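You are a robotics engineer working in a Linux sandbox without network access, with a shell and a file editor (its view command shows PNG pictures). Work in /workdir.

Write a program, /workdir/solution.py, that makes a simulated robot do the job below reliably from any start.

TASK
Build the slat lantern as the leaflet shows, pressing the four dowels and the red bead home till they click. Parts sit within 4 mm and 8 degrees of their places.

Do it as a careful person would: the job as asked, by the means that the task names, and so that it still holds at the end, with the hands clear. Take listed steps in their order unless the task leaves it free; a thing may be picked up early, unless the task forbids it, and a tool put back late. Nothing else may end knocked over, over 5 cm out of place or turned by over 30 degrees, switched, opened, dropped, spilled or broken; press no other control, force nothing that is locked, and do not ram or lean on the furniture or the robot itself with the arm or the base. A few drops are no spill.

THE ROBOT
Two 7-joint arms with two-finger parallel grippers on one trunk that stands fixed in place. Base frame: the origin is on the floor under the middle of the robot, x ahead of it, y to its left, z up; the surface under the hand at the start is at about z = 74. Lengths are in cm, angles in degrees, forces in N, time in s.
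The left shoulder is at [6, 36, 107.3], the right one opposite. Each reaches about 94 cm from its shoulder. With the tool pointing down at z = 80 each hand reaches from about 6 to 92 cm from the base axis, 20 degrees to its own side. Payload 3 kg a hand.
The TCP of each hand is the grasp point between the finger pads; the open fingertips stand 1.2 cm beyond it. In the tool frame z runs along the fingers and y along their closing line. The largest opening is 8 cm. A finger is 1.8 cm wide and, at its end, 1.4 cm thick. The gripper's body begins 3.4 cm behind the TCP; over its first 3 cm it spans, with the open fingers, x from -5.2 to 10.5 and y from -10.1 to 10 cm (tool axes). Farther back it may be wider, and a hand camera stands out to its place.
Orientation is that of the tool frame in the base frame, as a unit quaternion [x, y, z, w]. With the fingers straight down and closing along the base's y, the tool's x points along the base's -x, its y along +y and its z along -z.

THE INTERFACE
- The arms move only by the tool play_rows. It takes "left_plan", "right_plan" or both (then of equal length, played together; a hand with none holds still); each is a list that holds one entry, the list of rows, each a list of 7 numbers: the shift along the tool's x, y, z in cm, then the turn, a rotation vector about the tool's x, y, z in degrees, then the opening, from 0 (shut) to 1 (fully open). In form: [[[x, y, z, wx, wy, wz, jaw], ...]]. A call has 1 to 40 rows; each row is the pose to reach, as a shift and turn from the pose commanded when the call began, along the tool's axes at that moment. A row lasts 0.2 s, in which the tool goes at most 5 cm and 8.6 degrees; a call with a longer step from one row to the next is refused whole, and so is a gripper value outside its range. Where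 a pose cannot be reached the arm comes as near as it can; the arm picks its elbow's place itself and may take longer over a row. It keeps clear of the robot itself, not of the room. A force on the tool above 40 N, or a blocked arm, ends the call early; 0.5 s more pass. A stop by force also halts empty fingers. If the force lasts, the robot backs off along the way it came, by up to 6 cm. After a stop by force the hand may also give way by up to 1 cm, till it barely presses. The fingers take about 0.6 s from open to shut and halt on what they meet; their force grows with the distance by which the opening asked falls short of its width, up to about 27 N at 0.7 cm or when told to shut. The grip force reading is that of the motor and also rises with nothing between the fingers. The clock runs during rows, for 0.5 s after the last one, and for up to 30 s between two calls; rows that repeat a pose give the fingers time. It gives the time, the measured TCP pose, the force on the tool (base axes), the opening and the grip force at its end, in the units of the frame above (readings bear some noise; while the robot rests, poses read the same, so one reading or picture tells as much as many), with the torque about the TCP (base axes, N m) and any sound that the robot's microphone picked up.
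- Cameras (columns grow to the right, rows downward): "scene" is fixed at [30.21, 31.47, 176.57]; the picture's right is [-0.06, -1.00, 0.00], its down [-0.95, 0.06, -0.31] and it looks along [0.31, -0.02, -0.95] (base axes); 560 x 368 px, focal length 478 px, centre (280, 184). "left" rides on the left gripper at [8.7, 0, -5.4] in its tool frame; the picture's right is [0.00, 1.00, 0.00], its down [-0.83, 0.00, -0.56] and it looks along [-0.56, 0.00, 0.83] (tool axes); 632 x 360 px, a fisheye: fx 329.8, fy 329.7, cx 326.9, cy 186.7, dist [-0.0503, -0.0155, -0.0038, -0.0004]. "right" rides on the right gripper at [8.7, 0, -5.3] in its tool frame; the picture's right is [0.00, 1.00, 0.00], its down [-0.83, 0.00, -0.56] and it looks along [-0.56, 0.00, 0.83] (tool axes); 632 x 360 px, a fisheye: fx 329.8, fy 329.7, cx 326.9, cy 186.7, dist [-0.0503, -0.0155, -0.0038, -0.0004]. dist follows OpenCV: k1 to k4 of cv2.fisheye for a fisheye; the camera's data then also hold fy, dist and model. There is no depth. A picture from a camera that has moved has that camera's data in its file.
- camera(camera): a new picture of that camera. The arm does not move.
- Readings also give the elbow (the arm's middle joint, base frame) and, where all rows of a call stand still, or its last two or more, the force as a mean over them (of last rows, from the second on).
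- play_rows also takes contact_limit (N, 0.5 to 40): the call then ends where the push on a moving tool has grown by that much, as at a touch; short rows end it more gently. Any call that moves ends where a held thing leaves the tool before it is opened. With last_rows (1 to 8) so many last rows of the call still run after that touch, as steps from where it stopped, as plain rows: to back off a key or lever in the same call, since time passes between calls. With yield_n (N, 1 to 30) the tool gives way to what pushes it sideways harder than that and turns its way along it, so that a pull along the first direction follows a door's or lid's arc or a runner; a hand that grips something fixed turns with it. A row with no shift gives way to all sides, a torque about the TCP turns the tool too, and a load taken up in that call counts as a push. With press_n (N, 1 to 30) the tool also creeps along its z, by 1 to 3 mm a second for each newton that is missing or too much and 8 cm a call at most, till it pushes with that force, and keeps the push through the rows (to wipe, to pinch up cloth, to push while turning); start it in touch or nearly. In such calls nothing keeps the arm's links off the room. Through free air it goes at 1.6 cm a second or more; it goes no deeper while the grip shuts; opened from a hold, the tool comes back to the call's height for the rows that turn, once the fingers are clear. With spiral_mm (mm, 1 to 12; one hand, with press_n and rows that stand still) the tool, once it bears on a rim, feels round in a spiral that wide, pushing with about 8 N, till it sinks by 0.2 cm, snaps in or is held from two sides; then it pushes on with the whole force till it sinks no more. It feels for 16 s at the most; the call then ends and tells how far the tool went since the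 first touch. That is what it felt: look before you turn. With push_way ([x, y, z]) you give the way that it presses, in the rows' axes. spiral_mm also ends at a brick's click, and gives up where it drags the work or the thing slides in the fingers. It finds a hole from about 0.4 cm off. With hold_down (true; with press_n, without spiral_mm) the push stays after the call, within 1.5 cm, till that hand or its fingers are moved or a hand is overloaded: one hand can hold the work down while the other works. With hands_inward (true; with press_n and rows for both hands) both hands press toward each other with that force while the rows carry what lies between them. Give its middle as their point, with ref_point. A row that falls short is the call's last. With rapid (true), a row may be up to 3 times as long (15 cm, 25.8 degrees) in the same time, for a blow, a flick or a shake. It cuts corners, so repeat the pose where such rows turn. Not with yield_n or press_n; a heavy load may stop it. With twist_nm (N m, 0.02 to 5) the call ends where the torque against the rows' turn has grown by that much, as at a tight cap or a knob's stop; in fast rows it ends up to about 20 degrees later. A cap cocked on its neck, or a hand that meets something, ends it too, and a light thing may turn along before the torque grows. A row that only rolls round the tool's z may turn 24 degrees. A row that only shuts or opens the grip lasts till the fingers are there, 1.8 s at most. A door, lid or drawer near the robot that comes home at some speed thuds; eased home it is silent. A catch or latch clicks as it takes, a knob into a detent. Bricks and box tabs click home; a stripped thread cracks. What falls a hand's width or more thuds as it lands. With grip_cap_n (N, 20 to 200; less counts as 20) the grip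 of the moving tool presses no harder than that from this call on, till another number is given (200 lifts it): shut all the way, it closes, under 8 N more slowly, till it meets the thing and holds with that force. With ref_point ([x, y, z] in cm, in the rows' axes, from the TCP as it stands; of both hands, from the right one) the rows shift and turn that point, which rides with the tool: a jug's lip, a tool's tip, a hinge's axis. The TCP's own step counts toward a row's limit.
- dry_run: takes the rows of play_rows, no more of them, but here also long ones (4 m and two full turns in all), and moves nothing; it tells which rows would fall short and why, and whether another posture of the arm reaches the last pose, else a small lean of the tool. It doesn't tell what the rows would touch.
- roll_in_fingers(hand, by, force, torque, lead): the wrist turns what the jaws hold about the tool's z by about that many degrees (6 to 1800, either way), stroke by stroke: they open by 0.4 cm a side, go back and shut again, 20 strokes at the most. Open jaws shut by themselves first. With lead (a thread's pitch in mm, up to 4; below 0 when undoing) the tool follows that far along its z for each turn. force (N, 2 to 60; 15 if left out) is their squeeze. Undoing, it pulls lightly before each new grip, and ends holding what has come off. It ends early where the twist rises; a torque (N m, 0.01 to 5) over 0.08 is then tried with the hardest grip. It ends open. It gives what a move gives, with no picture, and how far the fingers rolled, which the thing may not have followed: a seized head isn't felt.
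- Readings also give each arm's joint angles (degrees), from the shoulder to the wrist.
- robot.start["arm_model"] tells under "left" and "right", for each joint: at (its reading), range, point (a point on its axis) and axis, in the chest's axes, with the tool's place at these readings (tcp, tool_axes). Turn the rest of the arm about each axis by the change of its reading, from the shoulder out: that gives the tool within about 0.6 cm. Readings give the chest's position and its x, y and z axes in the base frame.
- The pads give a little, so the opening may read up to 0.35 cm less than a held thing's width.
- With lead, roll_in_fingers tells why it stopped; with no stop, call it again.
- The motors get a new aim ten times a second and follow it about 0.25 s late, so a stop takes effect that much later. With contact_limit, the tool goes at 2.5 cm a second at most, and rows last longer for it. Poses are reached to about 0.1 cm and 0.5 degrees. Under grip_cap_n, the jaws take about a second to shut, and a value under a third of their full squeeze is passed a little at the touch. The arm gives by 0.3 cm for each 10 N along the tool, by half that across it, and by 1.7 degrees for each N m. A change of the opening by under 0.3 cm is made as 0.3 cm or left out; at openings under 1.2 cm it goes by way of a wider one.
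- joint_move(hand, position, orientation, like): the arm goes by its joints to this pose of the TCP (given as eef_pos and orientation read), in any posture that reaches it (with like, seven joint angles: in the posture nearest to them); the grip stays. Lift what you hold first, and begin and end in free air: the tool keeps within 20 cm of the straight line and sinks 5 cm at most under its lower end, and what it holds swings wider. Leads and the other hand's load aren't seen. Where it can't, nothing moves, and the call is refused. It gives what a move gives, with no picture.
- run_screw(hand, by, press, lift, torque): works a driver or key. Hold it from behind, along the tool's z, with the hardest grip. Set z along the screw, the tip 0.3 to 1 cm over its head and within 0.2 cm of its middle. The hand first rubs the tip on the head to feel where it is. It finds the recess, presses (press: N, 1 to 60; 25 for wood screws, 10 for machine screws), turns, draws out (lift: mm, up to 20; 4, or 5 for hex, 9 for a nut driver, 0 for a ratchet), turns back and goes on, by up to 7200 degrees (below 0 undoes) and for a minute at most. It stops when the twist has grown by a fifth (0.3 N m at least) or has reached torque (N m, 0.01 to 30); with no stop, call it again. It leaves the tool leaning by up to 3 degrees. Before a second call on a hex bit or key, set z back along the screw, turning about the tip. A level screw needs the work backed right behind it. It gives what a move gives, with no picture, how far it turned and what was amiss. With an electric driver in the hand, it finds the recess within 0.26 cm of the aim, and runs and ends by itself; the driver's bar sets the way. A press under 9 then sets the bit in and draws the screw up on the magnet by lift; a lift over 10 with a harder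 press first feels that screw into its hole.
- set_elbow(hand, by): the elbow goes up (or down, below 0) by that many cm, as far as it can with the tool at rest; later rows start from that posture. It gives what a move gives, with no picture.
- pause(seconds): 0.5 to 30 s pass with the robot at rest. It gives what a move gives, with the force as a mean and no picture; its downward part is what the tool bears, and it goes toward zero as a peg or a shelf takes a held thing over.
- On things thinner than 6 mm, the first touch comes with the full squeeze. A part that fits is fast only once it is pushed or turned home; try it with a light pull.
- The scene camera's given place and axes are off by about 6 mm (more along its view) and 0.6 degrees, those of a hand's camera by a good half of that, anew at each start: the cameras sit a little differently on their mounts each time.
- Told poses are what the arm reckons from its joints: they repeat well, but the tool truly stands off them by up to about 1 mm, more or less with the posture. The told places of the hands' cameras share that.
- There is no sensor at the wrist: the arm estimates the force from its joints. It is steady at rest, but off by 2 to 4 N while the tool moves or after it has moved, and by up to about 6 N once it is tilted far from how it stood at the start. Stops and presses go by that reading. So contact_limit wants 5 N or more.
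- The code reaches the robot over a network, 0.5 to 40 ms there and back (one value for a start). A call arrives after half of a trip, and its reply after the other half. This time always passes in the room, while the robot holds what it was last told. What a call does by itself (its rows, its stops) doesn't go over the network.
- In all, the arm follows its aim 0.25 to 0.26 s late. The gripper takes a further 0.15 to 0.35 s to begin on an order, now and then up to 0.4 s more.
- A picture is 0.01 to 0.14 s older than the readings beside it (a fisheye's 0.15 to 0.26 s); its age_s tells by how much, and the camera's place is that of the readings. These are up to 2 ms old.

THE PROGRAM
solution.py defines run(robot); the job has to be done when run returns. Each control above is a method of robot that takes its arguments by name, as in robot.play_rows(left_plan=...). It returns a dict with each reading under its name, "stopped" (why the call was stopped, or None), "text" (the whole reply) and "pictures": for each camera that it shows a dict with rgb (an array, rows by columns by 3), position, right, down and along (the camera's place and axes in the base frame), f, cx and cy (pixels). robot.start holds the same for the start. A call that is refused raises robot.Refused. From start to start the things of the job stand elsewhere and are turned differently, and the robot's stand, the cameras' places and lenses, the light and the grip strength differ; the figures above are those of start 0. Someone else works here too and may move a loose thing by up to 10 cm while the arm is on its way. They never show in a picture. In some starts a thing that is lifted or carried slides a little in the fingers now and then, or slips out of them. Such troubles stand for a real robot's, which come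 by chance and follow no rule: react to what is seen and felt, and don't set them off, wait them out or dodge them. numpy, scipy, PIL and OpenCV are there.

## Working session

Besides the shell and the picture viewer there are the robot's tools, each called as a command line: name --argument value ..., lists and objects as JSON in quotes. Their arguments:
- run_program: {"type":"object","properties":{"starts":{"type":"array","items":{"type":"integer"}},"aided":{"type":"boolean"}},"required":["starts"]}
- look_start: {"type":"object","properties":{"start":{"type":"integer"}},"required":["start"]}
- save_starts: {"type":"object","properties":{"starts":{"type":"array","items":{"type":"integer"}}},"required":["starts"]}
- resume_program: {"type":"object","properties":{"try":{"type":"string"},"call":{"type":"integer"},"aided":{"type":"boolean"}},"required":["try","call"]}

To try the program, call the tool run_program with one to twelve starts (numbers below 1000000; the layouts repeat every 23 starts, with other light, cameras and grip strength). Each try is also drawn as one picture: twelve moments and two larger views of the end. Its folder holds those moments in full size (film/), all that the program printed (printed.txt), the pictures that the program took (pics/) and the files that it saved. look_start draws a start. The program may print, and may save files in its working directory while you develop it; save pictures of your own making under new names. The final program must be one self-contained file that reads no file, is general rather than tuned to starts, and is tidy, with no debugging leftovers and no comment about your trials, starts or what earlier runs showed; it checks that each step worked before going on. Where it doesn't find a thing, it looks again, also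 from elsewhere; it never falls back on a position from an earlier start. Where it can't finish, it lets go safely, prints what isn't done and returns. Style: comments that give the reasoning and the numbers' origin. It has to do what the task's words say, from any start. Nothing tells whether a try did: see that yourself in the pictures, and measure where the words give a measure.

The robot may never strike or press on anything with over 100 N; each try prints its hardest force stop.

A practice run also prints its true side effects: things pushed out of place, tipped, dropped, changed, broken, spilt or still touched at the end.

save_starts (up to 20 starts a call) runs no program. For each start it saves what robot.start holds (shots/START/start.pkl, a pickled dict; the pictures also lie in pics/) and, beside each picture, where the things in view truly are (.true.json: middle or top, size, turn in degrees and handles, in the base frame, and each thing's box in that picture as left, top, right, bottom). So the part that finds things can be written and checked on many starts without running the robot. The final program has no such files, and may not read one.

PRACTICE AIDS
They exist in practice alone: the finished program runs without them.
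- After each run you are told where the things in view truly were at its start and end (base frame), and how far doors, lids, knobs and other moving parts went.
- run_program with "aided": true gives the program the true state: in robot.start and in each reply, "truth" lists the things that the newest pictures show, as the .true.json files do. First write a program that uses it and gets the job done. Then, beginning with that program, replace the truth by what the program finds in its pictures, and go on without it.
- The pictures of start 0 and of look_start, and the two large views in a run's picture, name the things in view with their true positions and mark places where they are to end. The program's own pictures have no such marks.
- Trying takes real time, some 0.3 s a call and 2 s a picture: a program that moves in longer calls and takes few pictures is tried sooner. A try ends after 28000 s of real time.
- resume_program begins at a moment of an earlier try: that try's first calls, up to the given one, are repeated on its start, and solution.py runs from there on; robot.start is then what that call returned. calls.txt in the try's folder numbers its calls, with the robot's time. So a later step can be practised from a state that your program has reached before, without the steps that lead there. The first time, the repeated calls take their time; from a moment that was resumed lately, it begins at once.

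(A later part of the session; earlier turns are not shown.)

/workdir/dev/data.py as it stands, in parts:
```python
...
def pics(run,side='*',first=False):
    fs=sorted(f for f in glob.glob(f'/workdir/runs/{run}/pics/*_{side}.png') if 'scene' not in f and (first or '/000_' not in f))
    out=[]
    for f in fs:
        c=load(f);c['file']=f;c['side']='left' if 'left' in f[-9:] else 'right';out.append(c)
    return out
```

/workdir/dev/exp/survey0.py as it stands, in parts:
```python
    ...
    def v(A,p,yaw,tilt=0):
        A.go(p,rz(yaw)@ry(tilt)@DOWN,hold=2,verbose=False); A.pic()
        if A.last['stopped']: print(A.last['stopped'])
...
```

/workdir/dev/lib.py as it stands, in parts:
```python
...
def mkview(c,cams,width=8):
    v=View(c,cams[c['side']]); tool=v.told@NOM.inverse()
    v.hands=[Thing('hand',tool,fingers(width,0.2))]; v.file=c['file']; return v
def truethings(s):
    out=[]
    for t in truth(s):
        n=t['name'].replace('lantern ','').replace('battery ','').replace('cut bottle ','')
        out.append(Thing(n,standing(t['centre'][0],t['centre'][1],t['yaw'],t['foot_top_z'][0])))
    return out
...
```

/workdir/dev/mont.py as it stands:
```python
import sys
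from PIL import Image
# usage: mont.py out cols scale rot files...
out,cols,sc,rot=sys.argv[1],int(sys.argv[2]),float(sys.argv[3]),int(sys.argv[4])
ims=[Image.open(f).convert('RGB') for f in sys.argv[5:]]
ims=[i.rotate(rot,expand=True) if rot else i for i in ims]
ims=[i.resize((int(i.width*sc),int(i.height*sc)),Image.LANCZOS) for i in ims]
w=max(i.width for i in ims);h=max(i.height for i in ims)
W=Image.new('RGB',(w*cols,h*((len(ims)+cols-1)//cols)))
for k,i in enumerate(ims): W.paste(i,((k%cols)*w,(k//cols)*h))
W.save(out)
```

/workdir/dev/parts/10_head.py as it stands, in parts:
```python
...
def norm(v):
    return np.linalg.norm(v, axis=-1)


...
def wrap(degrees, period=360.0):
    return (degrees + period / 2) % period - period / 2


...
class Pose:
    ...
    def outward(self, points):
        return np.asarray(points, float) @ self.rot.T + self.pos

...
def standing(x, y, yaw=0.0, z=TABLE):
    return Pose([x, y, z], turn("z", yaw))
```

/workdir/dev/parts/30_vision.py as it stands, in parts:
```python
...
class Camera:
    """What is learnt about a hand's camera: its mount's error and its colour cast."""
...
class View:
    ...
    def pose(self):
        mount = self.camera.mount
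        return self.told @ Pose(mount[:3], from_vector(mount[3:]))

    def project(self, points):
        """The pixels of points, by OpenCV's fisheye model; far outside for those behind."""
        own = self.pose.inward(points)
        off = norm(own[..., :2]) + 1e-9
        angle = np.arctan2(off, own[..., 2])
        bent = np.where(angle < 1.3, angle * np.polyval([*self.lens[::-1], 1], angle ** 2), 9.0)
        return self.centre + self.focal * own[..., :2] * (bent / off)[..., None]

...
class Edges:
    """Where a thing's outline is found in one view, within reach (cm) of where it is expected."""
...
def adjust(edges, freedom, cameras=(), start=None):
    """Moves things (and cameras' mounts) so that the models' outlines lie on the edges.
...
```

```bash
cd /workdir && cat dev/parts/20_shapes.py
```

```text
# ---------------------------------------------------------------------------------------------
# Shapes: every thing is a few convex solids
# ---------------------------------------------------------------------------------------------
class Box:
    """A block between two corners. With a colour, its outline is looked for in pictures."""

    def __init__(self, low, high, colour=None):
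        self.low, self.high = np.array(low, float), np.array(high, float)
        self.colour = colour
        self.corners = np.array(list(itertools.product(*zip(self.low, self.high))))

    def distance(self, points):
        over = np.maximum(self.low - points, points - self.high)
        return norm(np.maximum(over, 0)) + np.minimum(over.max(-1), 0)

    def crossing(self, eye, ways):
        """The stretch, as shares of each way from the eye, that lies within the solid."""
        ways = np.where(np.abs(ways) < 1e-9, 1e-9, ways)
        a, b = (self.low - eye) / ways, (self.high - eye) / ways
        return np.minimum(a, b).max(-1), np.maximum(a, b).min(-1)

    def skin(self, step):
        """Points on the surface, at most step apart."""
        ticks = [np.linspace(a, b, int(np.ceil((b - a) / step)) + 1)
                 for a, b in zip(self.low, self.high)]
        points = np.stack(np.meshgrid(*ticks), -1).reshape(-1, 3)
        return points[self.distance(points) > -1e-6]


class Round:
    """A convex body turned about z, from (height, radius) pairs; for distances, a cylinder."""

    def __init__(self, profile, colour=None):
        heights, radii = np.array(profile, float).T
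        self.colour, self.radius = colour, radii.max()
        self.low = np.array([-self.radius, -self.radius, heights.min()])
        self.high = np.array([self.radius, self.radius, heights.max()])
        self.corners = np.vstack([circle(r, 48) + UP * z for z, r in profile])

    def distance(self, points):
        over = np.stack([norm(points[..., :2]) - self.radius,
                         np.maximum(self.low[2] - points[..., 2], points[..., 2] - self.high[2])], -1)
        return norm(np.maximum(over, 0)) + np.minimum(over.max(-1), 0)

    def crossing(self, eye, ways):
        enter, leave = Box.crossing(self, eye, ways)
        a, b = (ways[:, :2] ** 2).sum(1) + 1e-12, ways[:, :2] @ eye[:2]
        square = b * b - a * (eye[:2] @ eye[:2] - self.radius ** 2)
        root = np.sqrt(np.maximum(square, 0))
        return np.maximum(enter, (-b - root) / a), np.minimum(leave, (-b + root) / a)

    def skin(self, step):
        heights = np.linspace(self.low[2], self.high[2],
                              int(np.ceil((self.high[2] - self.low[2]) / step)) + 1)
        rim = circle(self.radius, max(8, int(2 * np.pi * self.radius / step)))
        return np.vstack([rim + UP * z for z in heights])


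def circle(radius, count):
    a = np.arange(count) * 2 * np.pi / count
    return np.stack([radius * np.cos(a), radius * np.sin(a), 0 * a], 1)


def block(long, wide, high, colour=None):
    return Box([-long / 2, -wide / 2, 0], [long / 2, wide / 2, high], colour)


def post(radius, low, high, colour=None):
    return Round([(low, radius), (high, radius)], colour)


# The solids of each kind of thing, about the middle of its foot. Dowel and bead have eased ends.
SOLIDS = {
    "base": [block(BASE_SIDE, BASE_SIDE, BASE_HIGH, "brown"),
             post(RING_RADIUS, BASE_HIGH, BASE_HIGH + RING_HIGH)],
    "tea light": [post(LIGHT_RADIUS, 0, LIGHT_HIGH),
                  post(LIGHT_RADIUS, LIGHT_HIGH - 0.01, LIGHT_HIGH, "white"),
                  post(0.35, LIGHT_HIGH, FLAME_TOP)],
    "shade": [post(SHADE_RADIUS, 0, SHADE_HIGH, "glass")],
    "rack": [block(RACK_LONG, RACK_WIDE, RACK_HIGH, "wood")],
    "dowel": [Round([(0, 0.3), (0.1, DOWEL_RADIUS), (DOWEL_LONG - 0.1, DOWEL_RADIUS),
                     (DOWEL_LONG, 0.3)], "wood")],
    "roof": [block(ROOF_SIDE, ROOF_SIDE, ROOF_HIGH, "wood"),
             post(KNOB_RADIUS, ROOF_HIGH, KNOB_TOP), post(PIN_RADIUS, KNOB_TOP, PIN_TOP)],
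    "bead": [Round([(0, 0.6), (0.2, 0.85), (0.5, 0.97), (1.0, BEAD_RADIUS), (1.5, 0.97),
                    (1.8, 0.85), (BEAD_HIGH, 0.55)], "red")],
    **{colour + " slat": [block(SLAT_LONG, SLAT_WIDE, SLAT_HIGH, colour)] for colour in LAYERS},
}


class Thing:
    """A part or a piece of the room, where it is believed to be."""

    def __init__(self, name, pose, solids=None):
        self.name, self.pose = name, pose
        self.solids = SOLIDS[name] if solids is None else solids
        low = np.min([s.low for s in self.solids], 0)
        high = np.max([s.high for s in self.solids], 0)
        self.centre, self.reach = (low + high) / 2, norm(high - low) / 2
        self.kind = name.split()[-1]

    def at(self, pose):
        return Thing(self.name, pose, self.solids)

    @property
    def middle(self):
        return self.pose.outward(self.centre)

    def corners(self):
        return self.pose.outward(np.vstack([s.corners for s in self.solids]))

    def skin(self, step=0.5):
        """Points on the surface, in the thing's own frame."""
        return np.vstack([s.skin(step) for s in self.solids])

    def distance(self, points):
        own = self.pose.inward(points)
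        return np.min([s.distance(own) for s in self.solids], 0)

    def hides(self, eye, points, depth=0.25):
        """Which points lie at least depth behind the thing's surface, seen from the eye."""
        eye, hidden = self.pose.inward(eye), np.zeros(len(points), bool)
        ways = self.pose.inward(points) - eye
        for solid in self.solids:
            enter, leave = solid.crossing(eye, ways)
            hidden |= (np.minimum(leave, 1) - np.maximum(enter, 0)) * norm(ways) > depth
        return hidden


# The hand in the tool frame, from the given measures and from its outline as the other hand's
# camera sees it: body, the small box on its back, camera, camera's stalk, wrist, wrist's knob.
TIP = 1.15  # the fingertips stand this far beyond the TCP
HAND = [Box([-2.1, -10.15, -12.5], [2.1, 10.1, -3.4]), Box([-5.3, -1.8, -8.2], [-2, 1.8, -4.4]),
        Box([7.2, -1.7, -8.4], [11.1, 1.7, -4.9]), Box([2, -0.7, -10], [7.5, 0.7, -7]),
        post(4.5, -29, -9.5), Box([-3, 0, -15.5], [3, 9.2, -11])]


def fingers(width, fat=0.0):
    """Both fingers at an opening: the pad's end, the slanting part and the thick root."""
    solids = []
    for half, inner, outer, back, front in ((0.9, 0.0, 1.4, -1.0, TIP), (1.0, 0.5, 2.1, -1.8, -0.9),
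                                            (1.1, 0.7, 2.7, -3.5, -1.6)):
        for side in (1, -1):
            ys = sorted((side * (width / 2 + inner - fat), side * (width / 2 + outer + fat)))
            solids.append(Box([-half - fat, ys[0], back], [half + fat, ys[1], front + fat]))
    return solids


# The room, measured from the middle of the leaflet's foot, with x pointing away from the robot.
# The leaflet is an A3 board that leans back on a folded stand.
LEAFLET_WIDE, LEAFLET_HIGH, LEAFLET_LEAN = 42.6, 30.3, 27.0
TABLE_X, TABLE_LEFT = (-31.3, 18.7), 37.0  # the table's front and back, and its left edge
WALL = 40.0  # the side wall
OTHER_KIT = -37.3  # to the right of this lies another kit, which is left alone


def leaflet(foot):
    lean = Pose(rot=turn("y", LEAFLET_LEAN))
    half = LEAFLET_WIDE / 2
    return Thing("leaflet", foot @ lean, [Box([0, -half, 0], [2, half, LEAFLET_HIGH])])


def furniture(foot):
    """All that is not a part, as things to keep clear of."""
    def piece(name, low, high):
        return Thing(name, foot, [Box(low, high)])

    half = LEAFLET_WIDE / 2
    return [leaflet(foot), leaflet(foot @ Pose([0, -67.5, 0])),
            piece("stand", [1, -half, 0], [19, half, 2]),
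            piece("stand", [6, -half, 0], [19, half, 11]),
            piece("stand", [12, -half, 0], [19, half, 22]),
            piece("wall", [-150, WALL, -80], [40, WALL + 50, 150]),
            piece("wall", [TABLE_X[1] + 1, -150, -80], [70, 60, 150]),
            piece("door frame", [-33.5, WALL - 1.8, -80], [-27.8, WALL, 150]),
            piece("door handle", [-53, WALL - 7, 25.5], [-38, WALL, 30]),
            piece("other kit", [-29, -47, 0], [-14, OTHER_KIT - 1, 4.5]),
            piece("other kit", [-13.5, -47, 0], [-1.5, OTHER_KIT, 7]),
            piece("other kit", [-29, -100, 0], [0, -45, 10])]
```

```bash
cd /workdir && cat dev/parts/30_vision.py; cat dev/lib.py dev/data.py; cat /tmp/t.py
```

```text
# ---------------------------------------------------------------------------------------------
# Pictures
# ---------------------------------------------------------------------------------------------
# Hue (degrees) and saturation of each material once the table has been balanced to grey. The
# ranges are wide enough for shaded sides and for highlights, where the red channel clips.
COLOURS = {"red": ((-20, 10), (0.42, 2)), "orange": ((12, 37), (0.59, 2)),
           "yellow": ((38, 70), (0.54, 2)), "green": ((105, 165), (0.28, 2)),
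           "glass": ((90, 165), (0.17, 2)), "blue": ((205, 250), (0.24, 2)),
           "brown": ((7, 28), (0.22, 0.66)), "wood": ((25, 100), (0.13, 0.64)),
           "grey": ((-999, 999), (-1, 0.13))}


class Camera:
    """What is learnt about a hand's camera: its mount's error and its colour cast."""

    def __init__(self):
        self.mount = np.zeros(6)  # a shift and a turn, in the camera's own axes
        self.grey = None


def sample(image, pixels):
    """The image's values at pixels of any shape (..., 2); zero outside."""
    flat = np.asarray(pixels, np.float32).reshape(-1, 2)
    padded = np.vstack([flat, np.zeros((-len(flat) % 512, 2), np.float32)]).reshape(-1, 512, 2)
    values = cv2.remap(image, padded, None, cv2.INTER_LINEAR).reshape(-1, *image.shape[2:])
    return values[:len(flat)].reshape(*np.shape(pixels)[:-1], *image.shape[2:])


class View:
    """A picture of a hand's fisheye camera. hands are the grippers, which may hide things."""

    def __init__(self, picture, camera, hands=()):
        self.camera, self.hands = camera, list(hands)
        self.rgb = cv2.GaussianBlur(picture["rgb"].astype(np.float32), (0, 0), 0.6)
        axes = np.array([picture["right"], picture["down"], picture["along"]], float).T
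        self.told = Pose(picture["position"], Rotation.from_matrix(axes).as_matrix())
        self.focal = np.array([picture["f"], picture["fy"]])
        self.centre = np.array([picture["cx"], picture["cy"]])
        self.lens = np.array(picture["dist"], float)
        self.maps = {}
        if camera.grey is None:
            camera.grey = self.table_colour()

    @property
    def pose(self):
        mount = self.camera.mount
        return self.told @ Pose(mount[:3], from_vector(mount[3:]))

    def project(self, points):
        """The pixels of points, by OpenCV's fisheye model; far outside for those behind."""
        own = self.pose.inward(points)
        off = norm(own[..., :2]) + 1e-9
        angle = np.arctan2(off, own[..., 2])
        bent = np.where(angle < 1.3, angle * np.polyval([*self.lens[::-1], 1], angle ** 2), 9.0)
        return self.centre + self.focal * own[..., :2] * (bent / off)[..., None]

    def shows(self, points, things=(), border=3):
        """Which points lie in the picture (within the lens' bright circle) and are not hidden."""
        pixels, eye = self.project(points), self.pose.pos
        size = np.array(self.rgb.shape[1::-1])
        seen = ((pixels > border) & (pixels < size - 1 - border)).all(-1)
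        seen &= norm((pixels - self.centre) / self.focal) < 0.93
        for thing in [*self.hands, *things]:
            if seen.any():
                seen[seen] = ~thing.hides(eye, points[seen])
        return seen

    def table_colour(self):
        """The colour of the table, which fills most of a picture taken from high above it."""
        spots = np.mgrid[-14:15, -20:21, 0:1].reshape(3, -1).T.astype(float)
        ahead = self.told.rot[:, 2]
        spots += self.told.pos + ahead * (TABLE - self.told.pos[2]) / ahead[2]
        colours = sample(self.rgb, self.project(spots[self.shows(spots)]))
        bright = colours.max(1)
        colours = colours[(colours.min(1) > 0.64 * bright) & (bright < 250) & (bright > 60)]
        return np.median(colours / colours[:, 1:2], 0).astype(np.float32)

    def colour(self, name):
        """How well each pixel has a colour, from 0 to 1. White is judged by contrast alone."""
        if "hsv" not in self.maps:
            self.maps["hsv"] = cv2.cvtColor(self.rgb / self.camera.grey / 255, cv2.COLOR_RGB2HSV)
        if name not in self.maps:
            hue, strength, value = cv2.split(self.maps["hsv"])
            if name == "white":
                self.maps[name] = 4 * np.log(self.rgb[..., 1:].mean(-1) + 10)
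            else:
                (h0, h1), (s0, s1) = COLOURS[name]
                hue = np.where(hue > 300, hue - 360, hue)
                self.maps[name] = (np.clip(np.minimum(hue - h0, h1 - hue) / 4 + 0.5, 0, 1)
                                   * np.clip(np.minimum(strength - s0, s1 - strength) / 0.08 + 0.5, 0, 1)
                                   * np.clip(value / 0.04 - 0.5, 0, 1)).astype(np.float32)
        return self.maps[name]


# ---------------------------------------------------------------------------------------------
# Fitting a model to the edges in pictures
# ---------------------------------------------------------------------------------------------
def outline(solid, pose, view, spacing=5.0):
    """Points on a solid's outline, in its own frame, and the outline's outward normals in the picture."""
    eye = pose.inward(view.pose.pos)
    rays = unit(solid.corners - eye)
    ahead = unit(rays.mean(0))
    across = unit(np.cross(ahead, np.eye(3)[np.argmin(np.abs(ahead))]))
    flat = rays @ np.array([across, np.cross(ahead, across)]).T / np.maximum(rays @ ahead, 0.02)[:, None]
    ring = solid.corners[cv2.convexHull((flat * 1000).astype(np.float32), returnPoints=False)[:, 0]]
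    ring = np.vstack([ring, ring[:1]])
    rays = unit(ring - eye)
    run = np.r_[0, np.cumsum(norm(np.diff(rays, axis=0)))] * view.focal[0]
    count = int(np.clip(run[-1] / spacing, 28, 160))
    marks = (np.arange(count) + 0.5) * run[-1] / count
    points, before, after = (np.stack([np.interp(marks + d, run, ring[:, i]) for i in range(3)], 1)
                             for d in (0, -1.5, 1.5))
    here, back, forth = (view.project(pose.outward(p)) for p in (points, before, after))
    along = unit(forth - back)
    normals = np.stack([along[:, 1], -along[:, 0]], 1)
    inward = view.project(pose.outward(points + 0.01 * ((solid.low + solid.high) / 2 - points))) - here
    normals *= -np.sign((normals * inward).sum(1))[:, None]
    straight = (unit(forth - here) * unit(here - back)).sum(1) > 0.9  # corners are blurred away
    return points[straight], normals[straight]


class Edges:
    """Where a thing's outline is found in one view, within reach (cm) of where it is expected."""

    def __init__(self, thing, view, reach, others=()):
        self.thing, self.view = thing, view
        found = [self.search(s, reach, others) for s in thing.solids if s.colour]
        self.expected = sum(f[0] for f in found)
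        self.points, self.normals, self.pixels = (np.vstack([f[i] for f in found]) for i in (1, 2, 3))

    def search(self, solid, reach, others):
        view, pose = self.view, self.thing.pose
        points, normals = outline(solid, pose, view)
        own = [s for s in self.thing.solids if s is not solid and s.low[2] >= solid.high[2] - 1e-6]
        hiding = [t for t in others if t is not self.thing]
        seen = view.shows(pose.outward(points), hiding + ([Thing("rest", pose, own)] if own else []))
        points, normals = points[seen], normals[seen]
        if len(points) == 0:
            return 0, points, normals, normals
        places = pose.outward(points)
        pixels = view.project(places)
        span = np.clip(reach * view.focal[0] / norm(places - view.pose.pos), 2.0, 40.0)
        steps = np.arange(-np.ceil(span.max()) - 4, np.ceil(span.max()) + 4.1, 0.5)
        lines = pixels[:, None] + steps[:, None] * normals[:, None]
        # First the step from the thing's colour to another one, the nearest of equal ones.
        step = np.r_[np.ones(5), np.zeros(3), -np.ones(5)] / 5
        fall = ndimage.correlate1d(sample(view.colour(solid.colour), lines), step, axis=1, mode="nearest")
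        near = np.abs(steps) / span[:, None]
        best = np.argmax(np.where(near <= 1, np.minimum(fall, 1) * (1 - 0.35 * near), -1), 1)
        rows = np.arange(len(points))
        good = fall[rows, best] > 0.35
        # Then, to a fraction of a pixel, the steepest change of the picture itself next to it.
        side = np.stack([normals[:, 1], -normals[:, 0]], 1)[:, None]
        rgb = sum(sample(view.rgb, lines + k * side) for k in (-1, 0, 1))
        slope = norm(ndimage.gaussian_filter1d(rgb, 1.3, axis=1, order=1))
        peak = np.argmax(np.where(np.abs(steps - steps[best][:, None]) <= 2.0, slope, -1), 1)
        a, b, c = (slope[rows, peak + k] for k in (-1, 0, 1))
        good &= (b >= a) & (b >= c)
        offset = steps[peak] + 0.25 * np.clip((a - c) / np.minimum(a - 2 * b + c, -1e-6), -1, 1)
        pixels = pixels + offset[:, None] * normals
        return len(points), points[good], normals[good], pixels[good]

    def errors(self):
        """How far, in pixels, the model's outline lies outside the edges found."""
        model = self.view.project(self.thing.pose.outward(self.points))
        return ((model - self.pixels) * self.normals).sum(1)


# How far a pose may be off, for its shifts and its turns about the thing's own axes (0: fixed).
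ON_TABLE = (3, 3, 0, 0, 0, 30)
ROUND = (3, 3, 0, 0, 0, 0)
MOUNT = (0.3, 0.3, 0.3, 0.35, 0.35, 0.35)  # the given errors of a camera's mount


def adjust(edges, freedom, cameras=(), start=None):
    """Moves things (and cameras' mounts) so that the models' outlines lie on the edges.

    freedom gives for each thing how far it may be off the pose in start. Edges count as good to
    half a pixel, and those far off count little.
    """
    things = list(freedom)
    start = start or {t: t.pose for t in things}
    scales = np.array([freedom[t] for t in things] + [MOUNT] * len(cameras), float).reshape(-1, 6)
    free = scales > 0
    now = np.zeros(scales.shape)
    for i, thing in enumerate(things):
        pivot = Pose(thing.centre)
        change = (start[thing] @ pivot).inverse() @ thing.pose @ pivot
        now[i] = np.r_[change.pos, to_vector(change.rot)]
    for i, camera in enumerate(cameras):
        now[len(things) + i] = camera.mount

    def errors(x):
        now[free] = x * scales[free]
        for thing, row in zip(things, now):
            thing.pose = (start[thing] @ Pose(thing.centre + row[:3], from_vector(row[3:]))
                          @ Pose(-thing.centre))
        for camera, row in zip(cameras, now[len(things):]):
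            camera.mount = row.copy()
        off = np.concatenate([e.errors() for e in edges]) / 0.5
        return np.r_[np.sign(off) * np.sqrt(soft ** 2 * np.log1p((off / soft) ** 2)), x]

    # Edges count fully up to the typical error, so that a model that is far off is still drawn in.
    off = np.concatenate([e.errors() for e in edges])
    soft = max(1.5, 2 * np.percentile(np.abs(off), 60)) if len(off) else 1.5
    result = least_squares(errors, now[free] / scales[free], method="lm", max_nfev=8 * (free.sum() + 1),
                           diff_step=None, xtol=1e-4, ftol=1e-4)
    errors(result.x)


def agreement(edges):
    """The share of the expected outline that was found within 1.5 pixels (or 0.6 mm, close up)."""
    hits = 0
    for e in edges:
        near = e.view.focal[0] * 0.06 / norm(e.thing.pose.outward(e.points) - e.view.pose.pos)
        hits += (np.abs(e.errors()) < np.maximum(near, 1.5)).sum()
    return hits / max(sum(e.expected for e in edges), 12)


def fit(thing, views, freedom, others=(), reaches=(0.8, 0.4, 0.2)):
    """Fits one thing to views, searching ever closer; gives the agreement reached."""
    start = {thing: thing.pose}
    for reach in reaches:
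        edges = [Edges(thing, view, reach, others) for view in views]
        if sum(len(e.points) for e in edges) < 8:
            return 0.0
        adjust(edges, {thing: freedom}, start=start)
    return agreement([Edges(thing, view, 0.2, others) for view in views])
import glob,sys
sys.path.insert(0,'/workdir/dev')
for _f in sorted(glob.glob('/workdir/dev/parts/*.py')): exec(compile(open(_f).read(),_f,'exec'))
from data import truth,offset,SURV,pics
from PIL import Image
np.set_printoptions(precision=3,suppress=True,linewidth=200)
NOM=Pose([8.66,0,-5.29],np.array([[0,1,0],[-0.8272,0,-0.5619],[-0.5619,0,0.8272]]).T)
def mkview(c,cams,width=8):
    v=View(c,cams[c['side']]); tool=v.told@NOM.inverse()
    v.hands=[Thing('hand',tool,fingers(width,0.2))]; v.file=c['file']; return v
def truethings(s):
    out=[]
    for t in truth(s):
        n=t['name'].replace('lantern ','').replace('battery ','').replace('cut bottle ','')
        out.append(Thing(n,standing(t['centre'][0],t['centre'][1],t['yaw'],t['foot_top_z'][0])))
    return out
def draw(view,things,k=2,edges=(),others=()):
    im=cv2.resize(view.rgb.astype(np.uint8),None,fx=k,fy=k,interpolation=cv2.INTER_CUBIC)
    for t in things:
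        for s in t.solids:
            p,n=outline(s,t.pose,view,3);P=t.pose.outward(p);P=P[view.shows(P,[o for o in others if o is not t])]
            for u in view.project(P): cv2.circle(im,tuple(((u+.5)*k-.5).round().astype(int)),0 if k<2 else 1,(0,255,255),-1)
    for e in edges:
        if e.view is view:
            for u in e.pixels: cv2.circle(im,tuple(((u+.5)*k-.5).round().astype(int)),1,(255,0,255),-1)
    return im
def crop(view,im,P,k,r=100):
    u=((view.project(P)+.5)*k).astype(int);im=np.pad(im,((r,r),(r,r),(0,0)));u=np.clip(u,0,[im.shape[1]-2*r,im.shape[0]-2*r]);return im[u[1]:u[1]+2*r,u[0]:u[0]+2*r]
def sheet(ims,cols,path='/workdir/v/a.png',rot=True):
    ims=[i[::-1,::-1] if rot else i for i in ims];h=max(i.shape[0] for i in ims);w=max(i.shape[1] for i in ims)
    W=np.zeros((h*((len(ims)+cols-1)//cols),w*cols,3),np.uint8)
    for k,i in enumerate(ims): W[k//cols*h:k//cols*h+i.shape[0],k%cols*w:k%cols*w+i.shape[1]]=i
    Image.fromarray(W).save(path)
import json,glob,sys
sys.path.insert(0,'/workdir/dev')
import numpy as np
from cam import load
def truth(start):
    d={}
    for c in ['scene','left','right']:
        for t in json.load(open(f'/workdir/shots/{start%23}/pics/000_{c}.true.json'))['things']:
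            d[(t['name'],tuple(t['centre']))]=t
    return list(d.values())
def offset(start): return {0:10,22:10,20:5}.get(start%23,0)
SURV=[23,25,26,27,29,30,32,33,36,37,38,42]
def pics(run,side='*',first=False):
    fs=sorted(f for f in glob.glob(f'/workdir/runs/{run}/pics/*_{side}.png') if 'scene' not in f and (first or '/000_' not in f))
    out=[]
    for f in fs:
        c=load(f);c['file']=f;c['side']='left' if 'left' in f[-9:] else 'right';out.append(c)
    return out
import sys,time; sys.path.insert(0,'/workdir/dev')
from lib import *
import lib
s=26
cams={'left':Camera(),'right':Camera()}
V=[mkview(c,cams) for c in pics(f'007_start{s}')]
T=truethings(s); T0=[t.pose for t in T]
T=[t for t in T]
t0=time.time()
use=[t for t in T if t.kind in('slat','base','roof')]
for reach in(0.8,0.4,0.2,0.2):
    E=[Edges(t,v,reach,T) for t in use for v in V if norm(t.middle-v.pose.pos)<38]
    adjust(E,{t:ON_TABLE for t in use},list(cams.values()))
    print(time.time()-t0,agreement(E),cams['left'].mount,cams['right'].mount,np.std(np.concatenate([e.errors() for e in E]).clip(-2,2)))
for t,p in zip(T,T0):
    if t in use: print(t.name,t.pose.pos-p.pos,wrap(t.pose.yaw-p.yaw).round(2),np.median(np.concatenate([e.errors() for e in E if e.thing is t])).round(2))
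sheet([draw(V[4],T,2,E,T)],1)
```

View /workdir/start0/pics/000_scene.png

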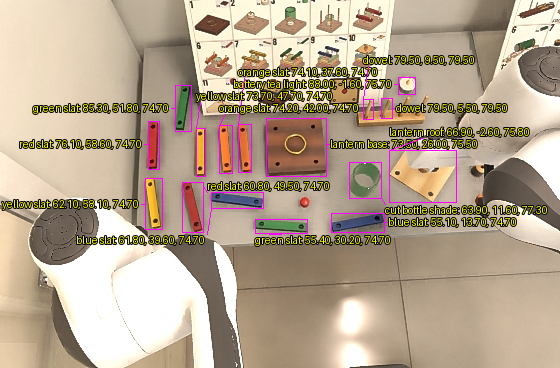

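```bash
cd /workdir && ls runs runs/006_start1/pics runs/007_start26/pics v dev dev/exp; cat dev/base.py; cat dev/exp/survey0.py; cat dev/cam.py; cat shots/1/pics/000_scene.true.json | head -c 2500
```

```text
dev:
base.py
build.sh
cam.py
data.py
exp
lib.py
mont.py
parts

dev/exp:
survey0.py

runs:
003_start5
004_start1
005_start1
006_start1
007_start23
007_start25
007_start26
007_start27
007_start29
007_start30
007_start32
007_start33
007_start36
007_start37
007_start38
007_start42

runs/006_start1/pics:
000_left.json
000_left.png
000_right.json
000_right.png
000_scene.json
000_scene.png
005_left.json
005_left.png
007_left.json
007_left.png
009_left.json
009_left.png
011_left.json
011_left.png
014_left.json
014_left.png
017_left.json
017_left.png
021_left.json
021_left.png
023_left.json
023_left.png
027_left.json
027_left.png
037_left.json
037_left.png
039_left.json
039_left.png
042_left.json
042_left.png
044_left.json
044_left.png
046_left.json
046_left.png

runs/007_start26/pics:
000_left.json
000_left.png
000_right.json
000_right.png
000_scene.json
000_scene.png
003_left.json
003_left.png
006_left.json
006_left.png
008_left.json
008_left.png
010_left.json
010_left.png
013_left.json
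013_left.png
015_left.json
015_left.png
018_left.json
018_left.png
022_right.json
022_right.png
024_right.json
024_right.png
026_right.json
026_right.png
029_right.json
029_right.png

v:
a.png
b.png
c.png
import numpy as np, cv2, time, pickle, os
from scipy.spatial.transform import Rotation as Rot
np.set_printoptions(precision=3,suppress=True,linewidth=200)
DOWN=np.diag([-1.,1,-1])
def rz(a): return Rot.from_euler('z',a,degrees=True).as_matrix()
def ry(a): return Rot.from_euler('y',a,degrees=True).as_matrix()
def rx(a): return Rot.from_euler('x',a,degrees=True).as_matrix()
class Arm:
    def __init__(s,robot,side):
        s.r=robot;s.side=side;s.last=robot.start
        s.p=np.array(robot.start[side+'_eef_pos'],float)
        s.R=Rot.from_quat(robot.start[side+'_orientation']).as_matrix()
        s.jaw=robot.start[side+'_width']/8
        s.jaw=min(1,s.jaw)
    def meas(s):
        return np.array(s.last[s.side+'_eef_pos'],float),Rot.from_quat(s.last[s.side+'_orientation']).as_matrix()
    def go(s,p=None,R=None,jaw=None,step=3.,hold=0,verbose=True,**kw):
        p=s.p if p is None else np.array(p,float); R=s.R if R is None else R
        jaw=s.jaw if jaw is None else jaw
        d=s.R.T@(p-s.p); w=np.degrees(Rot.from_matrix(s.R.T@R).as_rotvec())
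        n=int(max(1,np.ceil(np.linalg.norm(d)/step),np.ceil(np.linalg.norm(w)/8)))
        n=min(n,40-hold)
        rows=[[*map(float,d*k/n),*map(float,w*k/n),float(jaw)] for k in range(1,n+1)]
        rows+= [rows[-1]]*hold
        t=time.time()
        s.last=s.r.play_rows(**{s.side+'_plan':[rows]},**kw)
        s.p,s.R,s.jaw=p,R,jaw
        mp,mR=s.meas()
        if verbose: print(s.side,'go',p,'err',mp-p,np.degrees(Rot.from_matrix(mR@R.T).as_rotvec()),'F',s.last[s.side+'_wrist_force'],'w',s.last[s.side+'_width'],s.last[s.side+'_finger_force'],'stop',s.last['stopped'],'t',s.last['time_s'],'q',s.last[s.side+'_joint angles'])
        if s.last['stopped']: s.p,s.R=mp,mR
        return s.last
    def pic(s,name=None):
        r=s.r.camera(camera=s.side)
        return r
def run(robot):
    L=Arm(robot,'left');R=Arm(robot,'right')
    def v(A,p,yaw,tilt=0):
        A.go(p,rz(yaw)@ry(tilt)@DOWN,hold=2,verbose=False); A.pic()
        if A.last['stopped']: print(A.last['stopped'])
    R.go([55,-30,105],DOWN,verbose=False)
    v(L,[56,22,105],0)
    v(L,[72,38,102],0,10)
    v(L,[58,36,97],0)
    v(L,[70,22,95],-70)
    v(L,[68,16,93],0)
    v(L,[70,10,95],60)
    v(L,[60,0,99],-15)
    L.go([56,30,105],DOWN,verbose=False)
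    v(R,[58,-12,100],0)
    v(R,[76,-16,102],0,5)
    v(R,[64,2,95],55)
    v(R,[64,8,97],10)
import numpy as np, cv2, json
from PIL import Image
np.set_printoptions(precision=3,suppress=True,linewidth=200)
def load(path):
    d=json.load(open(path.replace('.png','.json')))
    d={k:(np.array(v) if isinstance(v,list) else v) for k,v in d.items()}
    d['rgb']=np.array(Image.open(path).convert('RGB'))
    return d
def axes(c): 
    A=np.array([c['right'],c['down'],c['along']],float); u,_,v=np.linalg.svd(A); return u@v
def proj(c,P):
    q=(np.asarray(P,float)-c['position'])@axes(c).T
    if c.get('model')=='fisheye':
        r=np.hypot(q[...,0],q[...,1])+1e-12; th=np.arctan2(r,q[...,2]); k=c['dist']; t2=th*th
        td=th*(1+t2*(k[0]+t2*(k[1]+t2*(k[2]+t2*k[3]))))
        td=np.where(th>1.35,10,td)
        return np.stack([c['cx']+c['f']*td*q[...,0]/r,c['cy']+c['fy']*td*q[...,1]/r],-1)
    return np.stack([c['cx']+c['f']*q[...,0]/q[...,2],c['cy']+c['f']*q[...,1]/q[...,2]],-1)
def ray(c,uv):
    uv=np.asarray(uv,float)
    x=(uv[...,0]-c['cx'])/c['f'];y=(uv[...,1]-c['cy'])/c.get('fy',c['f'])
    if c.get('model')=='fisheye':
        td=np.hypot(x,y)+1e-12;th=td.copy();k=c['dist']
        for _ in range(12):
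            t2=th*th
            th=th-(th*(1+t2*(k[0]+t2*(k[1]+t2*(k[2]+t2*k[3]))))-td)/(1+t2*(3*k[0]+t2*(5*k[1]+t2*(7*k[2]+t2*9*k[3]))))
        d=np.stack([np.sin(th)*x/td,np.sin(th)*y/td,np.cos(th)],-1)
    else:
        d=np.stack([x,y,np.ones_like(x)],-1);d/=np.linalg.norm(d,axis=-1,keepdims=True)
    return d@axes(c)
def onz(c,uv,z):
    d=ray(c,uv);return c['position']+d*((z-c['position'][2])/d[...,2])[...,None]
def tri(obs):
    A=np.zeros((3,3));b=np.zeros(3)
    for c,uv in obs:
        d=ray(c,uv);M=np.eye(3)-np.outer(d,d);A+=M;b+=M@c['position']
    p=np.linalg.solve(A,b)
    return p,[np.linalg.norm(proj(c,p)-uv) for c,uv in obs]
def plane(c,o,u,v,w,h,res):
    U,V=np.meshgrid(np.arange(0,w,1/res),np.arange(0,h,1/res))
    P=np.array(o,float)+U[...,None]*np.array(u,float)+V[...,None]*np.array(v,float)
    m=proj(c,P).astype(np.float32)
    return cv2.remap(c['rgb'],m[...,0],m[...,1],cv2.INTER_CUBIC)
def top(c,z,x0,x1,y0,y1,res,grid=0):
    im=plane(c,[x1,y1,z],[0,-1,0],[-1,0,0],y1-y0,x1-x0,res)
    if grid:
        for x in np.arange(np.ceil(x0/grid)*grid,x1,grid):
            r=int(round((x1-x)*res));cv2.line(im,(0,r),(im.shape[1],r),(0,255,255),1);cv2.putText(im,f'{x:g}',(2,r-2),0,0.4,(0,0,255),1)
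        for y in np.arange(np.ceil(y0/grid)*grid,y1,grid):
            r=int(round((y1-y)*res));cv2.line(im,(r,0),(r,im.shape[0]),(0,255,255),1);cv2.putText(im,f'{y:g}',(r+2,12),0,0.4,(0,0,255),1)
    return im
def save(p,im): Image.fromarray(im).save(p)
{"time_s": 0.0, "things": [{"name": "lantern base", "centre": [74.5, 15.6, 75.5], "size": [12.8, 12.8, 3.1], "yaw": -86.0, "tilt": 0, "foot_top_z": [74.0, 77.1], "box": [264, 153, 326, 215]}, {"name": "battery tea light", "centre": [60.1, 4.6, 75.7], "size": [3.8, 3.8, 3.5], "yaw": 14.0, "tilt": 0, "foot_top_z": [74.0, 77.5], "box": [333, 246, 352, 266]}, {"name": "cut bottle shade", "centre": [68.5, 2.6, 77.3], "size": [5.9, 5.9, 6.6], "yaw": -168.0, "tilt": 0, "foot_top_z": [74.0, 80.6], "box": [340, 196, 373, 232]}, {"name": "red slat", "centre": [59.2, 12.4, 74.7], "size": [11.2, 1.8, 1.5], "yaw": 7.0, "tilt": 0, "foot_top_z": [74.0, 75.5], "box": [299, 228, 309, 284]}, {"name": "red slat", "centre": [79.1, 49.0, 74.7], "size": [11.2, 1.8, 1.5], "yaw": 0.0, "tilt": 0, "foot_top_z": [74.0, 75.5], "box": [136, 124, 156, 174]}, {"name": "orange slat", "centre": [61.5, 28.1, 74.7], "size": [11.2, 1.8, 1.5], "yaw": 1.0, "tilt": 0, "foot_top_z": [74.0, 75.5], "box": [222, 210, 237, 265]}, {"name": "orange slat", "centre": [74.5, 31.3, 74.7], "size": [11.2, 1.8, 1.5], "yaw": 2.0, "tilt": 0, "foot_top_z": [74.0, 75.5], "box": [216, 151, 230, 203]}, {"name": "yellow slat", "centre": [64.4, 47.0, 74.7], "size": [11.2, 1.8, 1.5], "yaw": 8.0, "tilt": 0, "foot_top_z": [74.0, 75.5], "box": [136, 188, 149, 241]}, {"name": "yellow slat", "centre": [74.8, 38.9, 74.7], "size": [11.2, 1.8, 1.5], "yaw": 0.0, "tilt": 0, "foot_top_z": [74.0, 75.5], "box": [179, 146, 197, 197]}, {"name": "green slat", "centre": [61.8, 37.5, 74.7], "size":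 [11.2, 1.8, 1.5], "yaw": 5.0, "tilt": 0, "foot_top_z": [74.0, 75.5], "box": [177, 204, 192, 258]}, {"name": "green slat", "centre": [78.7, 44.9, 74.7], "size": [11.2, 1.8, 1.5], "yaw": -2.0, "tilt": 0, "foot_top_z": [74.0, 75.5], "box": [154, 127, 174, 178]}, {"name": "blue slat", "centre": [61.1, 33.0, 74.7], "size": [11.2, 1.8, 1.5], "yaw": 2.0, "tilt": 0, "foot_top_z": [74.0, 75.5], "box": [198, 210, 214, 264]}, {"name": "blue slat", "centre": [75.1, 26.3, 74.7], "size": [11.2, 1.8, 1.5], "yaw": -4.0, "tilt": 0, "foot_top_z": [74.0, 75.5], "box": [237, 151, 256, 202]}, {"name": "lantern roof", "centre": [62.5, -12.8, 75.8], "size": [11.2, 11.2, 3.6], "yaw": -60.0, "tilt": 0, "foot_top_z": [74.0, 77.6], "box": [390, 219, 451, 290]}, {"name": "dowel", "centre": [79.5, -0.5, 79.5], "size": [0.8, 0.8, 10.2], "yaw": -180.0, "tilt": 0, "foot_top_z": [74.4, 84.6], "box": [371, 151, 382, 169]}, {"name": "dowel", "centre": [79.5, -4.5, 79.5], "si
```

```bash
cd /workdir && python3 dev/mont.py v/a.png 3 0.8 1 runs/006_start1/pics/0{05,07,09,11,14,17,21,23,27,37,39,42}_left.png
```

```text
(no output)
```

View /workdir/v/a.png

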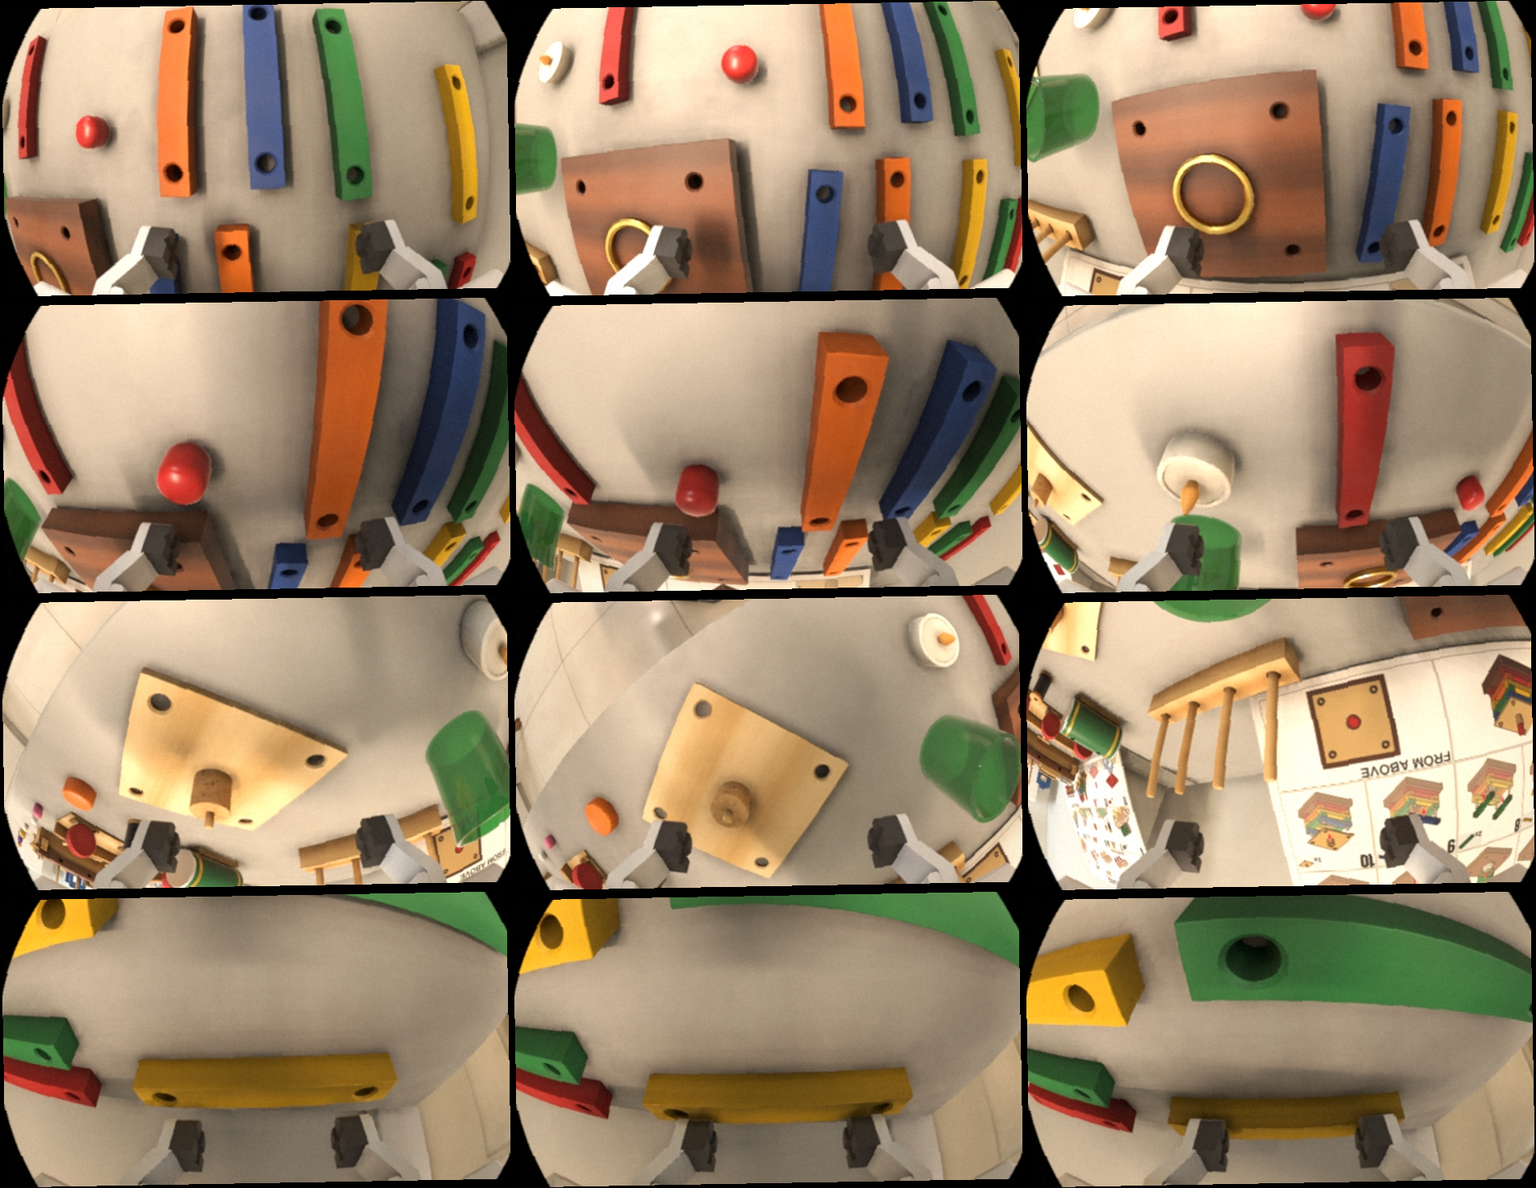

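```bash
cd /workdir && cat > /tmp/dims.py <<'EOF'
import sys,time; sys.path.insert(0,'/workdir/dev')
from lib import *
import pickle
res={}
for s in [int(a) for a in sys.argv[1:]]:
    cams={'left':Camera(),'right':Camera()}
    V=[mkview(c,cams) for c in pics(f'007_start{s}')]
    T=truethings(s); T0=[t.pose for t in T]
    use=[t for t in T if t.kind in('slat','base','roof')]
    for reach in(0.8,0.4):
        E=[Edges(t,v,reach,T) for t in use for v in V if norm(t.middle-v.pose.pos)<36]
        adjust(E,{t:ON_TABLE for t in use},list(cams.values()))
    E=[Edges(t,v,0.3,T) for t in use for v in V if norm(t.middle-v.pose.pos)<36]
    kinds=['slat','base','roof']
    def unpack(x):
        cams['left'].mount=x[:6]*MOUNT;cams['right'].mount=x[6:12]*MOUNT
        d=x[12:21].reshape(3,3)*0.3
        for i,t in enumerate(use):
            p0=T0[T.index(t)];r=x[22+3*i:25+3*i]
            t.pose=standing(p0.pos[0]+r[0],p0.pos[1]+r[1],p0.yaw+r[2]*10)
        return d
    def f(x):
        d=unpack(x);o=[]
        for e in E:
            so=e.thing.solids[0];k=kinds.index(e.thing.kind);size=so.high-so.low
            P=e.points*(1+d[k]/size)
            o.append(((e.view.project(e.thing.pose.outward(P))-e.pixels)*e.normals).sum(1)+x[21])
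        o=np.concatenate(o)/0.4
        return np.r_[np.sign(o)*np.sqrt(np.log1p(o**2)),x]
    x=np.zeros(22+3*len(use));x[:6]=cams['left'].mount/MOUNT;x[6:12]=cams['right'].mount/MOUNT
    for i,t in enumerate(use):
        p0=T0[T.index(t)];x[22+3*i:25+3*i]=[*(t.pose.pos-p0.pos)[:2],wrap(t.pose.yaw-p0.yaw)/10]
    r=least_squares(f,x,method='lm',max_nfev=700);x=r.x;d=unpack(x)
    off=x[22:].reshape(-1,3)
    print(s,'slat',d[0],'base',d[1],'roof',d[2],'px',x[21].round(2),'\n   L',cams['left'].mount,'R',cams['right'].mount,'off',off[:,:2].mean(0),off[:,:2].std(0),flush=True)
    pickle.dump(({k:c.mount for k,c in cams.items()},[(t.name,t.pose.pos,t.pose.rot) for t in T]),open(f'/tmp/cal{s}.pkl','wb'))
EOF
export OMP_NUM_THREADS=1 OPENBLAS_NUM_THREADS=1; (python3 /tmp/dims.py 23 25 26 27 29 30 > /tmp/o1 &  python3 /tmp/dims.py 32 33 36 37 38 42 > /tmp/o2; wait); cat /tmp/o1 /tmp/o2
```

```text
23 slat [-0.021  0.002 -0.131] base [-0.002  0.032 -0.272] roof [-0.115 -0.077  0.018] px 0.08 
   L [ 0.065  0.017 -0.149 -0.252  0.031 -0.224] R [-0.53   0.022 -0.569 -0.084  0.488 -0.124] off [0.033 0.049] [0.046 0.044]
25 slat [0.012 0.029 0.01 ] base [-0.09  -0.013 -0.04 ] roof [-0.013  0.065 -0.052] px -0.27 
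   L [-0.304 -0.001 -0.212 -0.453 -0.031  0.155] R [-0.419  0.359  0.205  0.318  0.126  0.315] off [0.039 0.09 ] [0.059 0.031]
26 slat [-0.02 -0.01 -0.03] base [-0.047 -0.042 -0.158] roof [-0.189 -0.028  0.049] px 0.02 
   L [ 0.201 -0.307  0.004 -0.122  0.035 -0.115] R [ 0.024  0.093 -0.674 -0.112 -0.142  0.253] off [-0.054  0.118] [0.043 0.048]
27 slat [-0.055 -0.028 -0.057] base [-0.079 -0.062 -0.175] roof [0. 0. 0.] px 0.16 
   L [ 0.229  0.12   0.073 -0.397 -0.005 -0.121] R [-0.106 -0.021 -0.679 -0.288  0.592  0.148] off [-0.123  0.013] [0.074 0.018]
29 slat [-0.031 -0.027 -0.011] base [-0.034 -0.07  -0.139] roof [-0.157 -0.175  0.071] px 0.05 
   L [ 0.086 -0.368 -0.352 -0.003  0.105 -0.094] R [ 0.024  0.067 -0.61  -0.114  0.524  0.074] off [-0.05  -0.009] [0.047 0.028]
30 slat [-0.016  0.003 -0.017] base [-0.041 -0.079 -0.104] roof [-0.038 -0.068  0.141] px -0.18 
   L [-0.584  0.048 -0.109 -0.466  0.462  0.188] R [ 0.14  -0.143 -0.851 -0.677 -0.046  0.079] off [-0.145 -0.134] [0.079 0.115]
32 slat [0.039 0.022 0.026] base [-0.01   0.035 -0.105] roof [ 0.017 -0.038 -0.063] px -0.27 
   L [-0.247 -0.107 -0.6    0.08   0.164  0.152] R [ 0.259 -0.12  -0.188 -0.266  0.117  0.192] off [0.052 0.151] [0.068 0.125]
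33 slat [ 0.007 -0.003 -0.002] base [-0.065 -0.076 -0.091] roof [-0.031 -0.015  0.027] px -0.15 
   L [-0.293 -0.022 -0.237  0.189  0.485  0.144] R [ 0.506  0.014  0.252 -0.314 -0.397  0.32 ] off [ 0.158 -0.045] [0.073 0.087]
36 slat [-0.054 -0.03   0.025] base [-0.069 -0.115 -0.13 ] roof [-0.087 -0.17  -0.097] px -0.05 
   L [-0.078  0.241  0.082 -0.088  0.239  0.008] R [-0.038 -0.04   0.24  -0.189  0.452  0.084] off [-0.004 -0.165] [0.052 0.08 ]
37 slat [0.014 0.017 0.002] base [-0.025 -0.05  -0.151] roof [-0.031 -0.106  0.017] px -0.15 
   L [ 0.185 -0.347 -0.264 -0.063 -0.021  0.088] R [-0.094  0.086  0.165 -0.2    0.014  0.206] off [ 0.086 -0.031] [0.036 0.112]
38 slat [-0.073 -0.054 -0.054] base [-0.058 -0.059 -0.222] roof [-0.249 -0.137  0.058] px 0.23 
   L [ 0.073 -0.177 -0.231 -0.338  0.012 -0.225] R [ 0.086  0.036  0.218  0.178  0.257 -0.038] off [ 0.055 -0.018] [0.075 0.041]
42 slat [-0.069 -0.045 -0.101] base [-0.107 -0.114 -0.187] roof [-0.033 -0.124 -0.095] px 0.23 
   L [-0.03   0.027  0.44  -0.393  0.013 -0.042] R [ 0.062 -0.077 -1.052 -0.373 -0.039  0.09 ] off [ 0.049 -0.106] [0.061 0.058]
```

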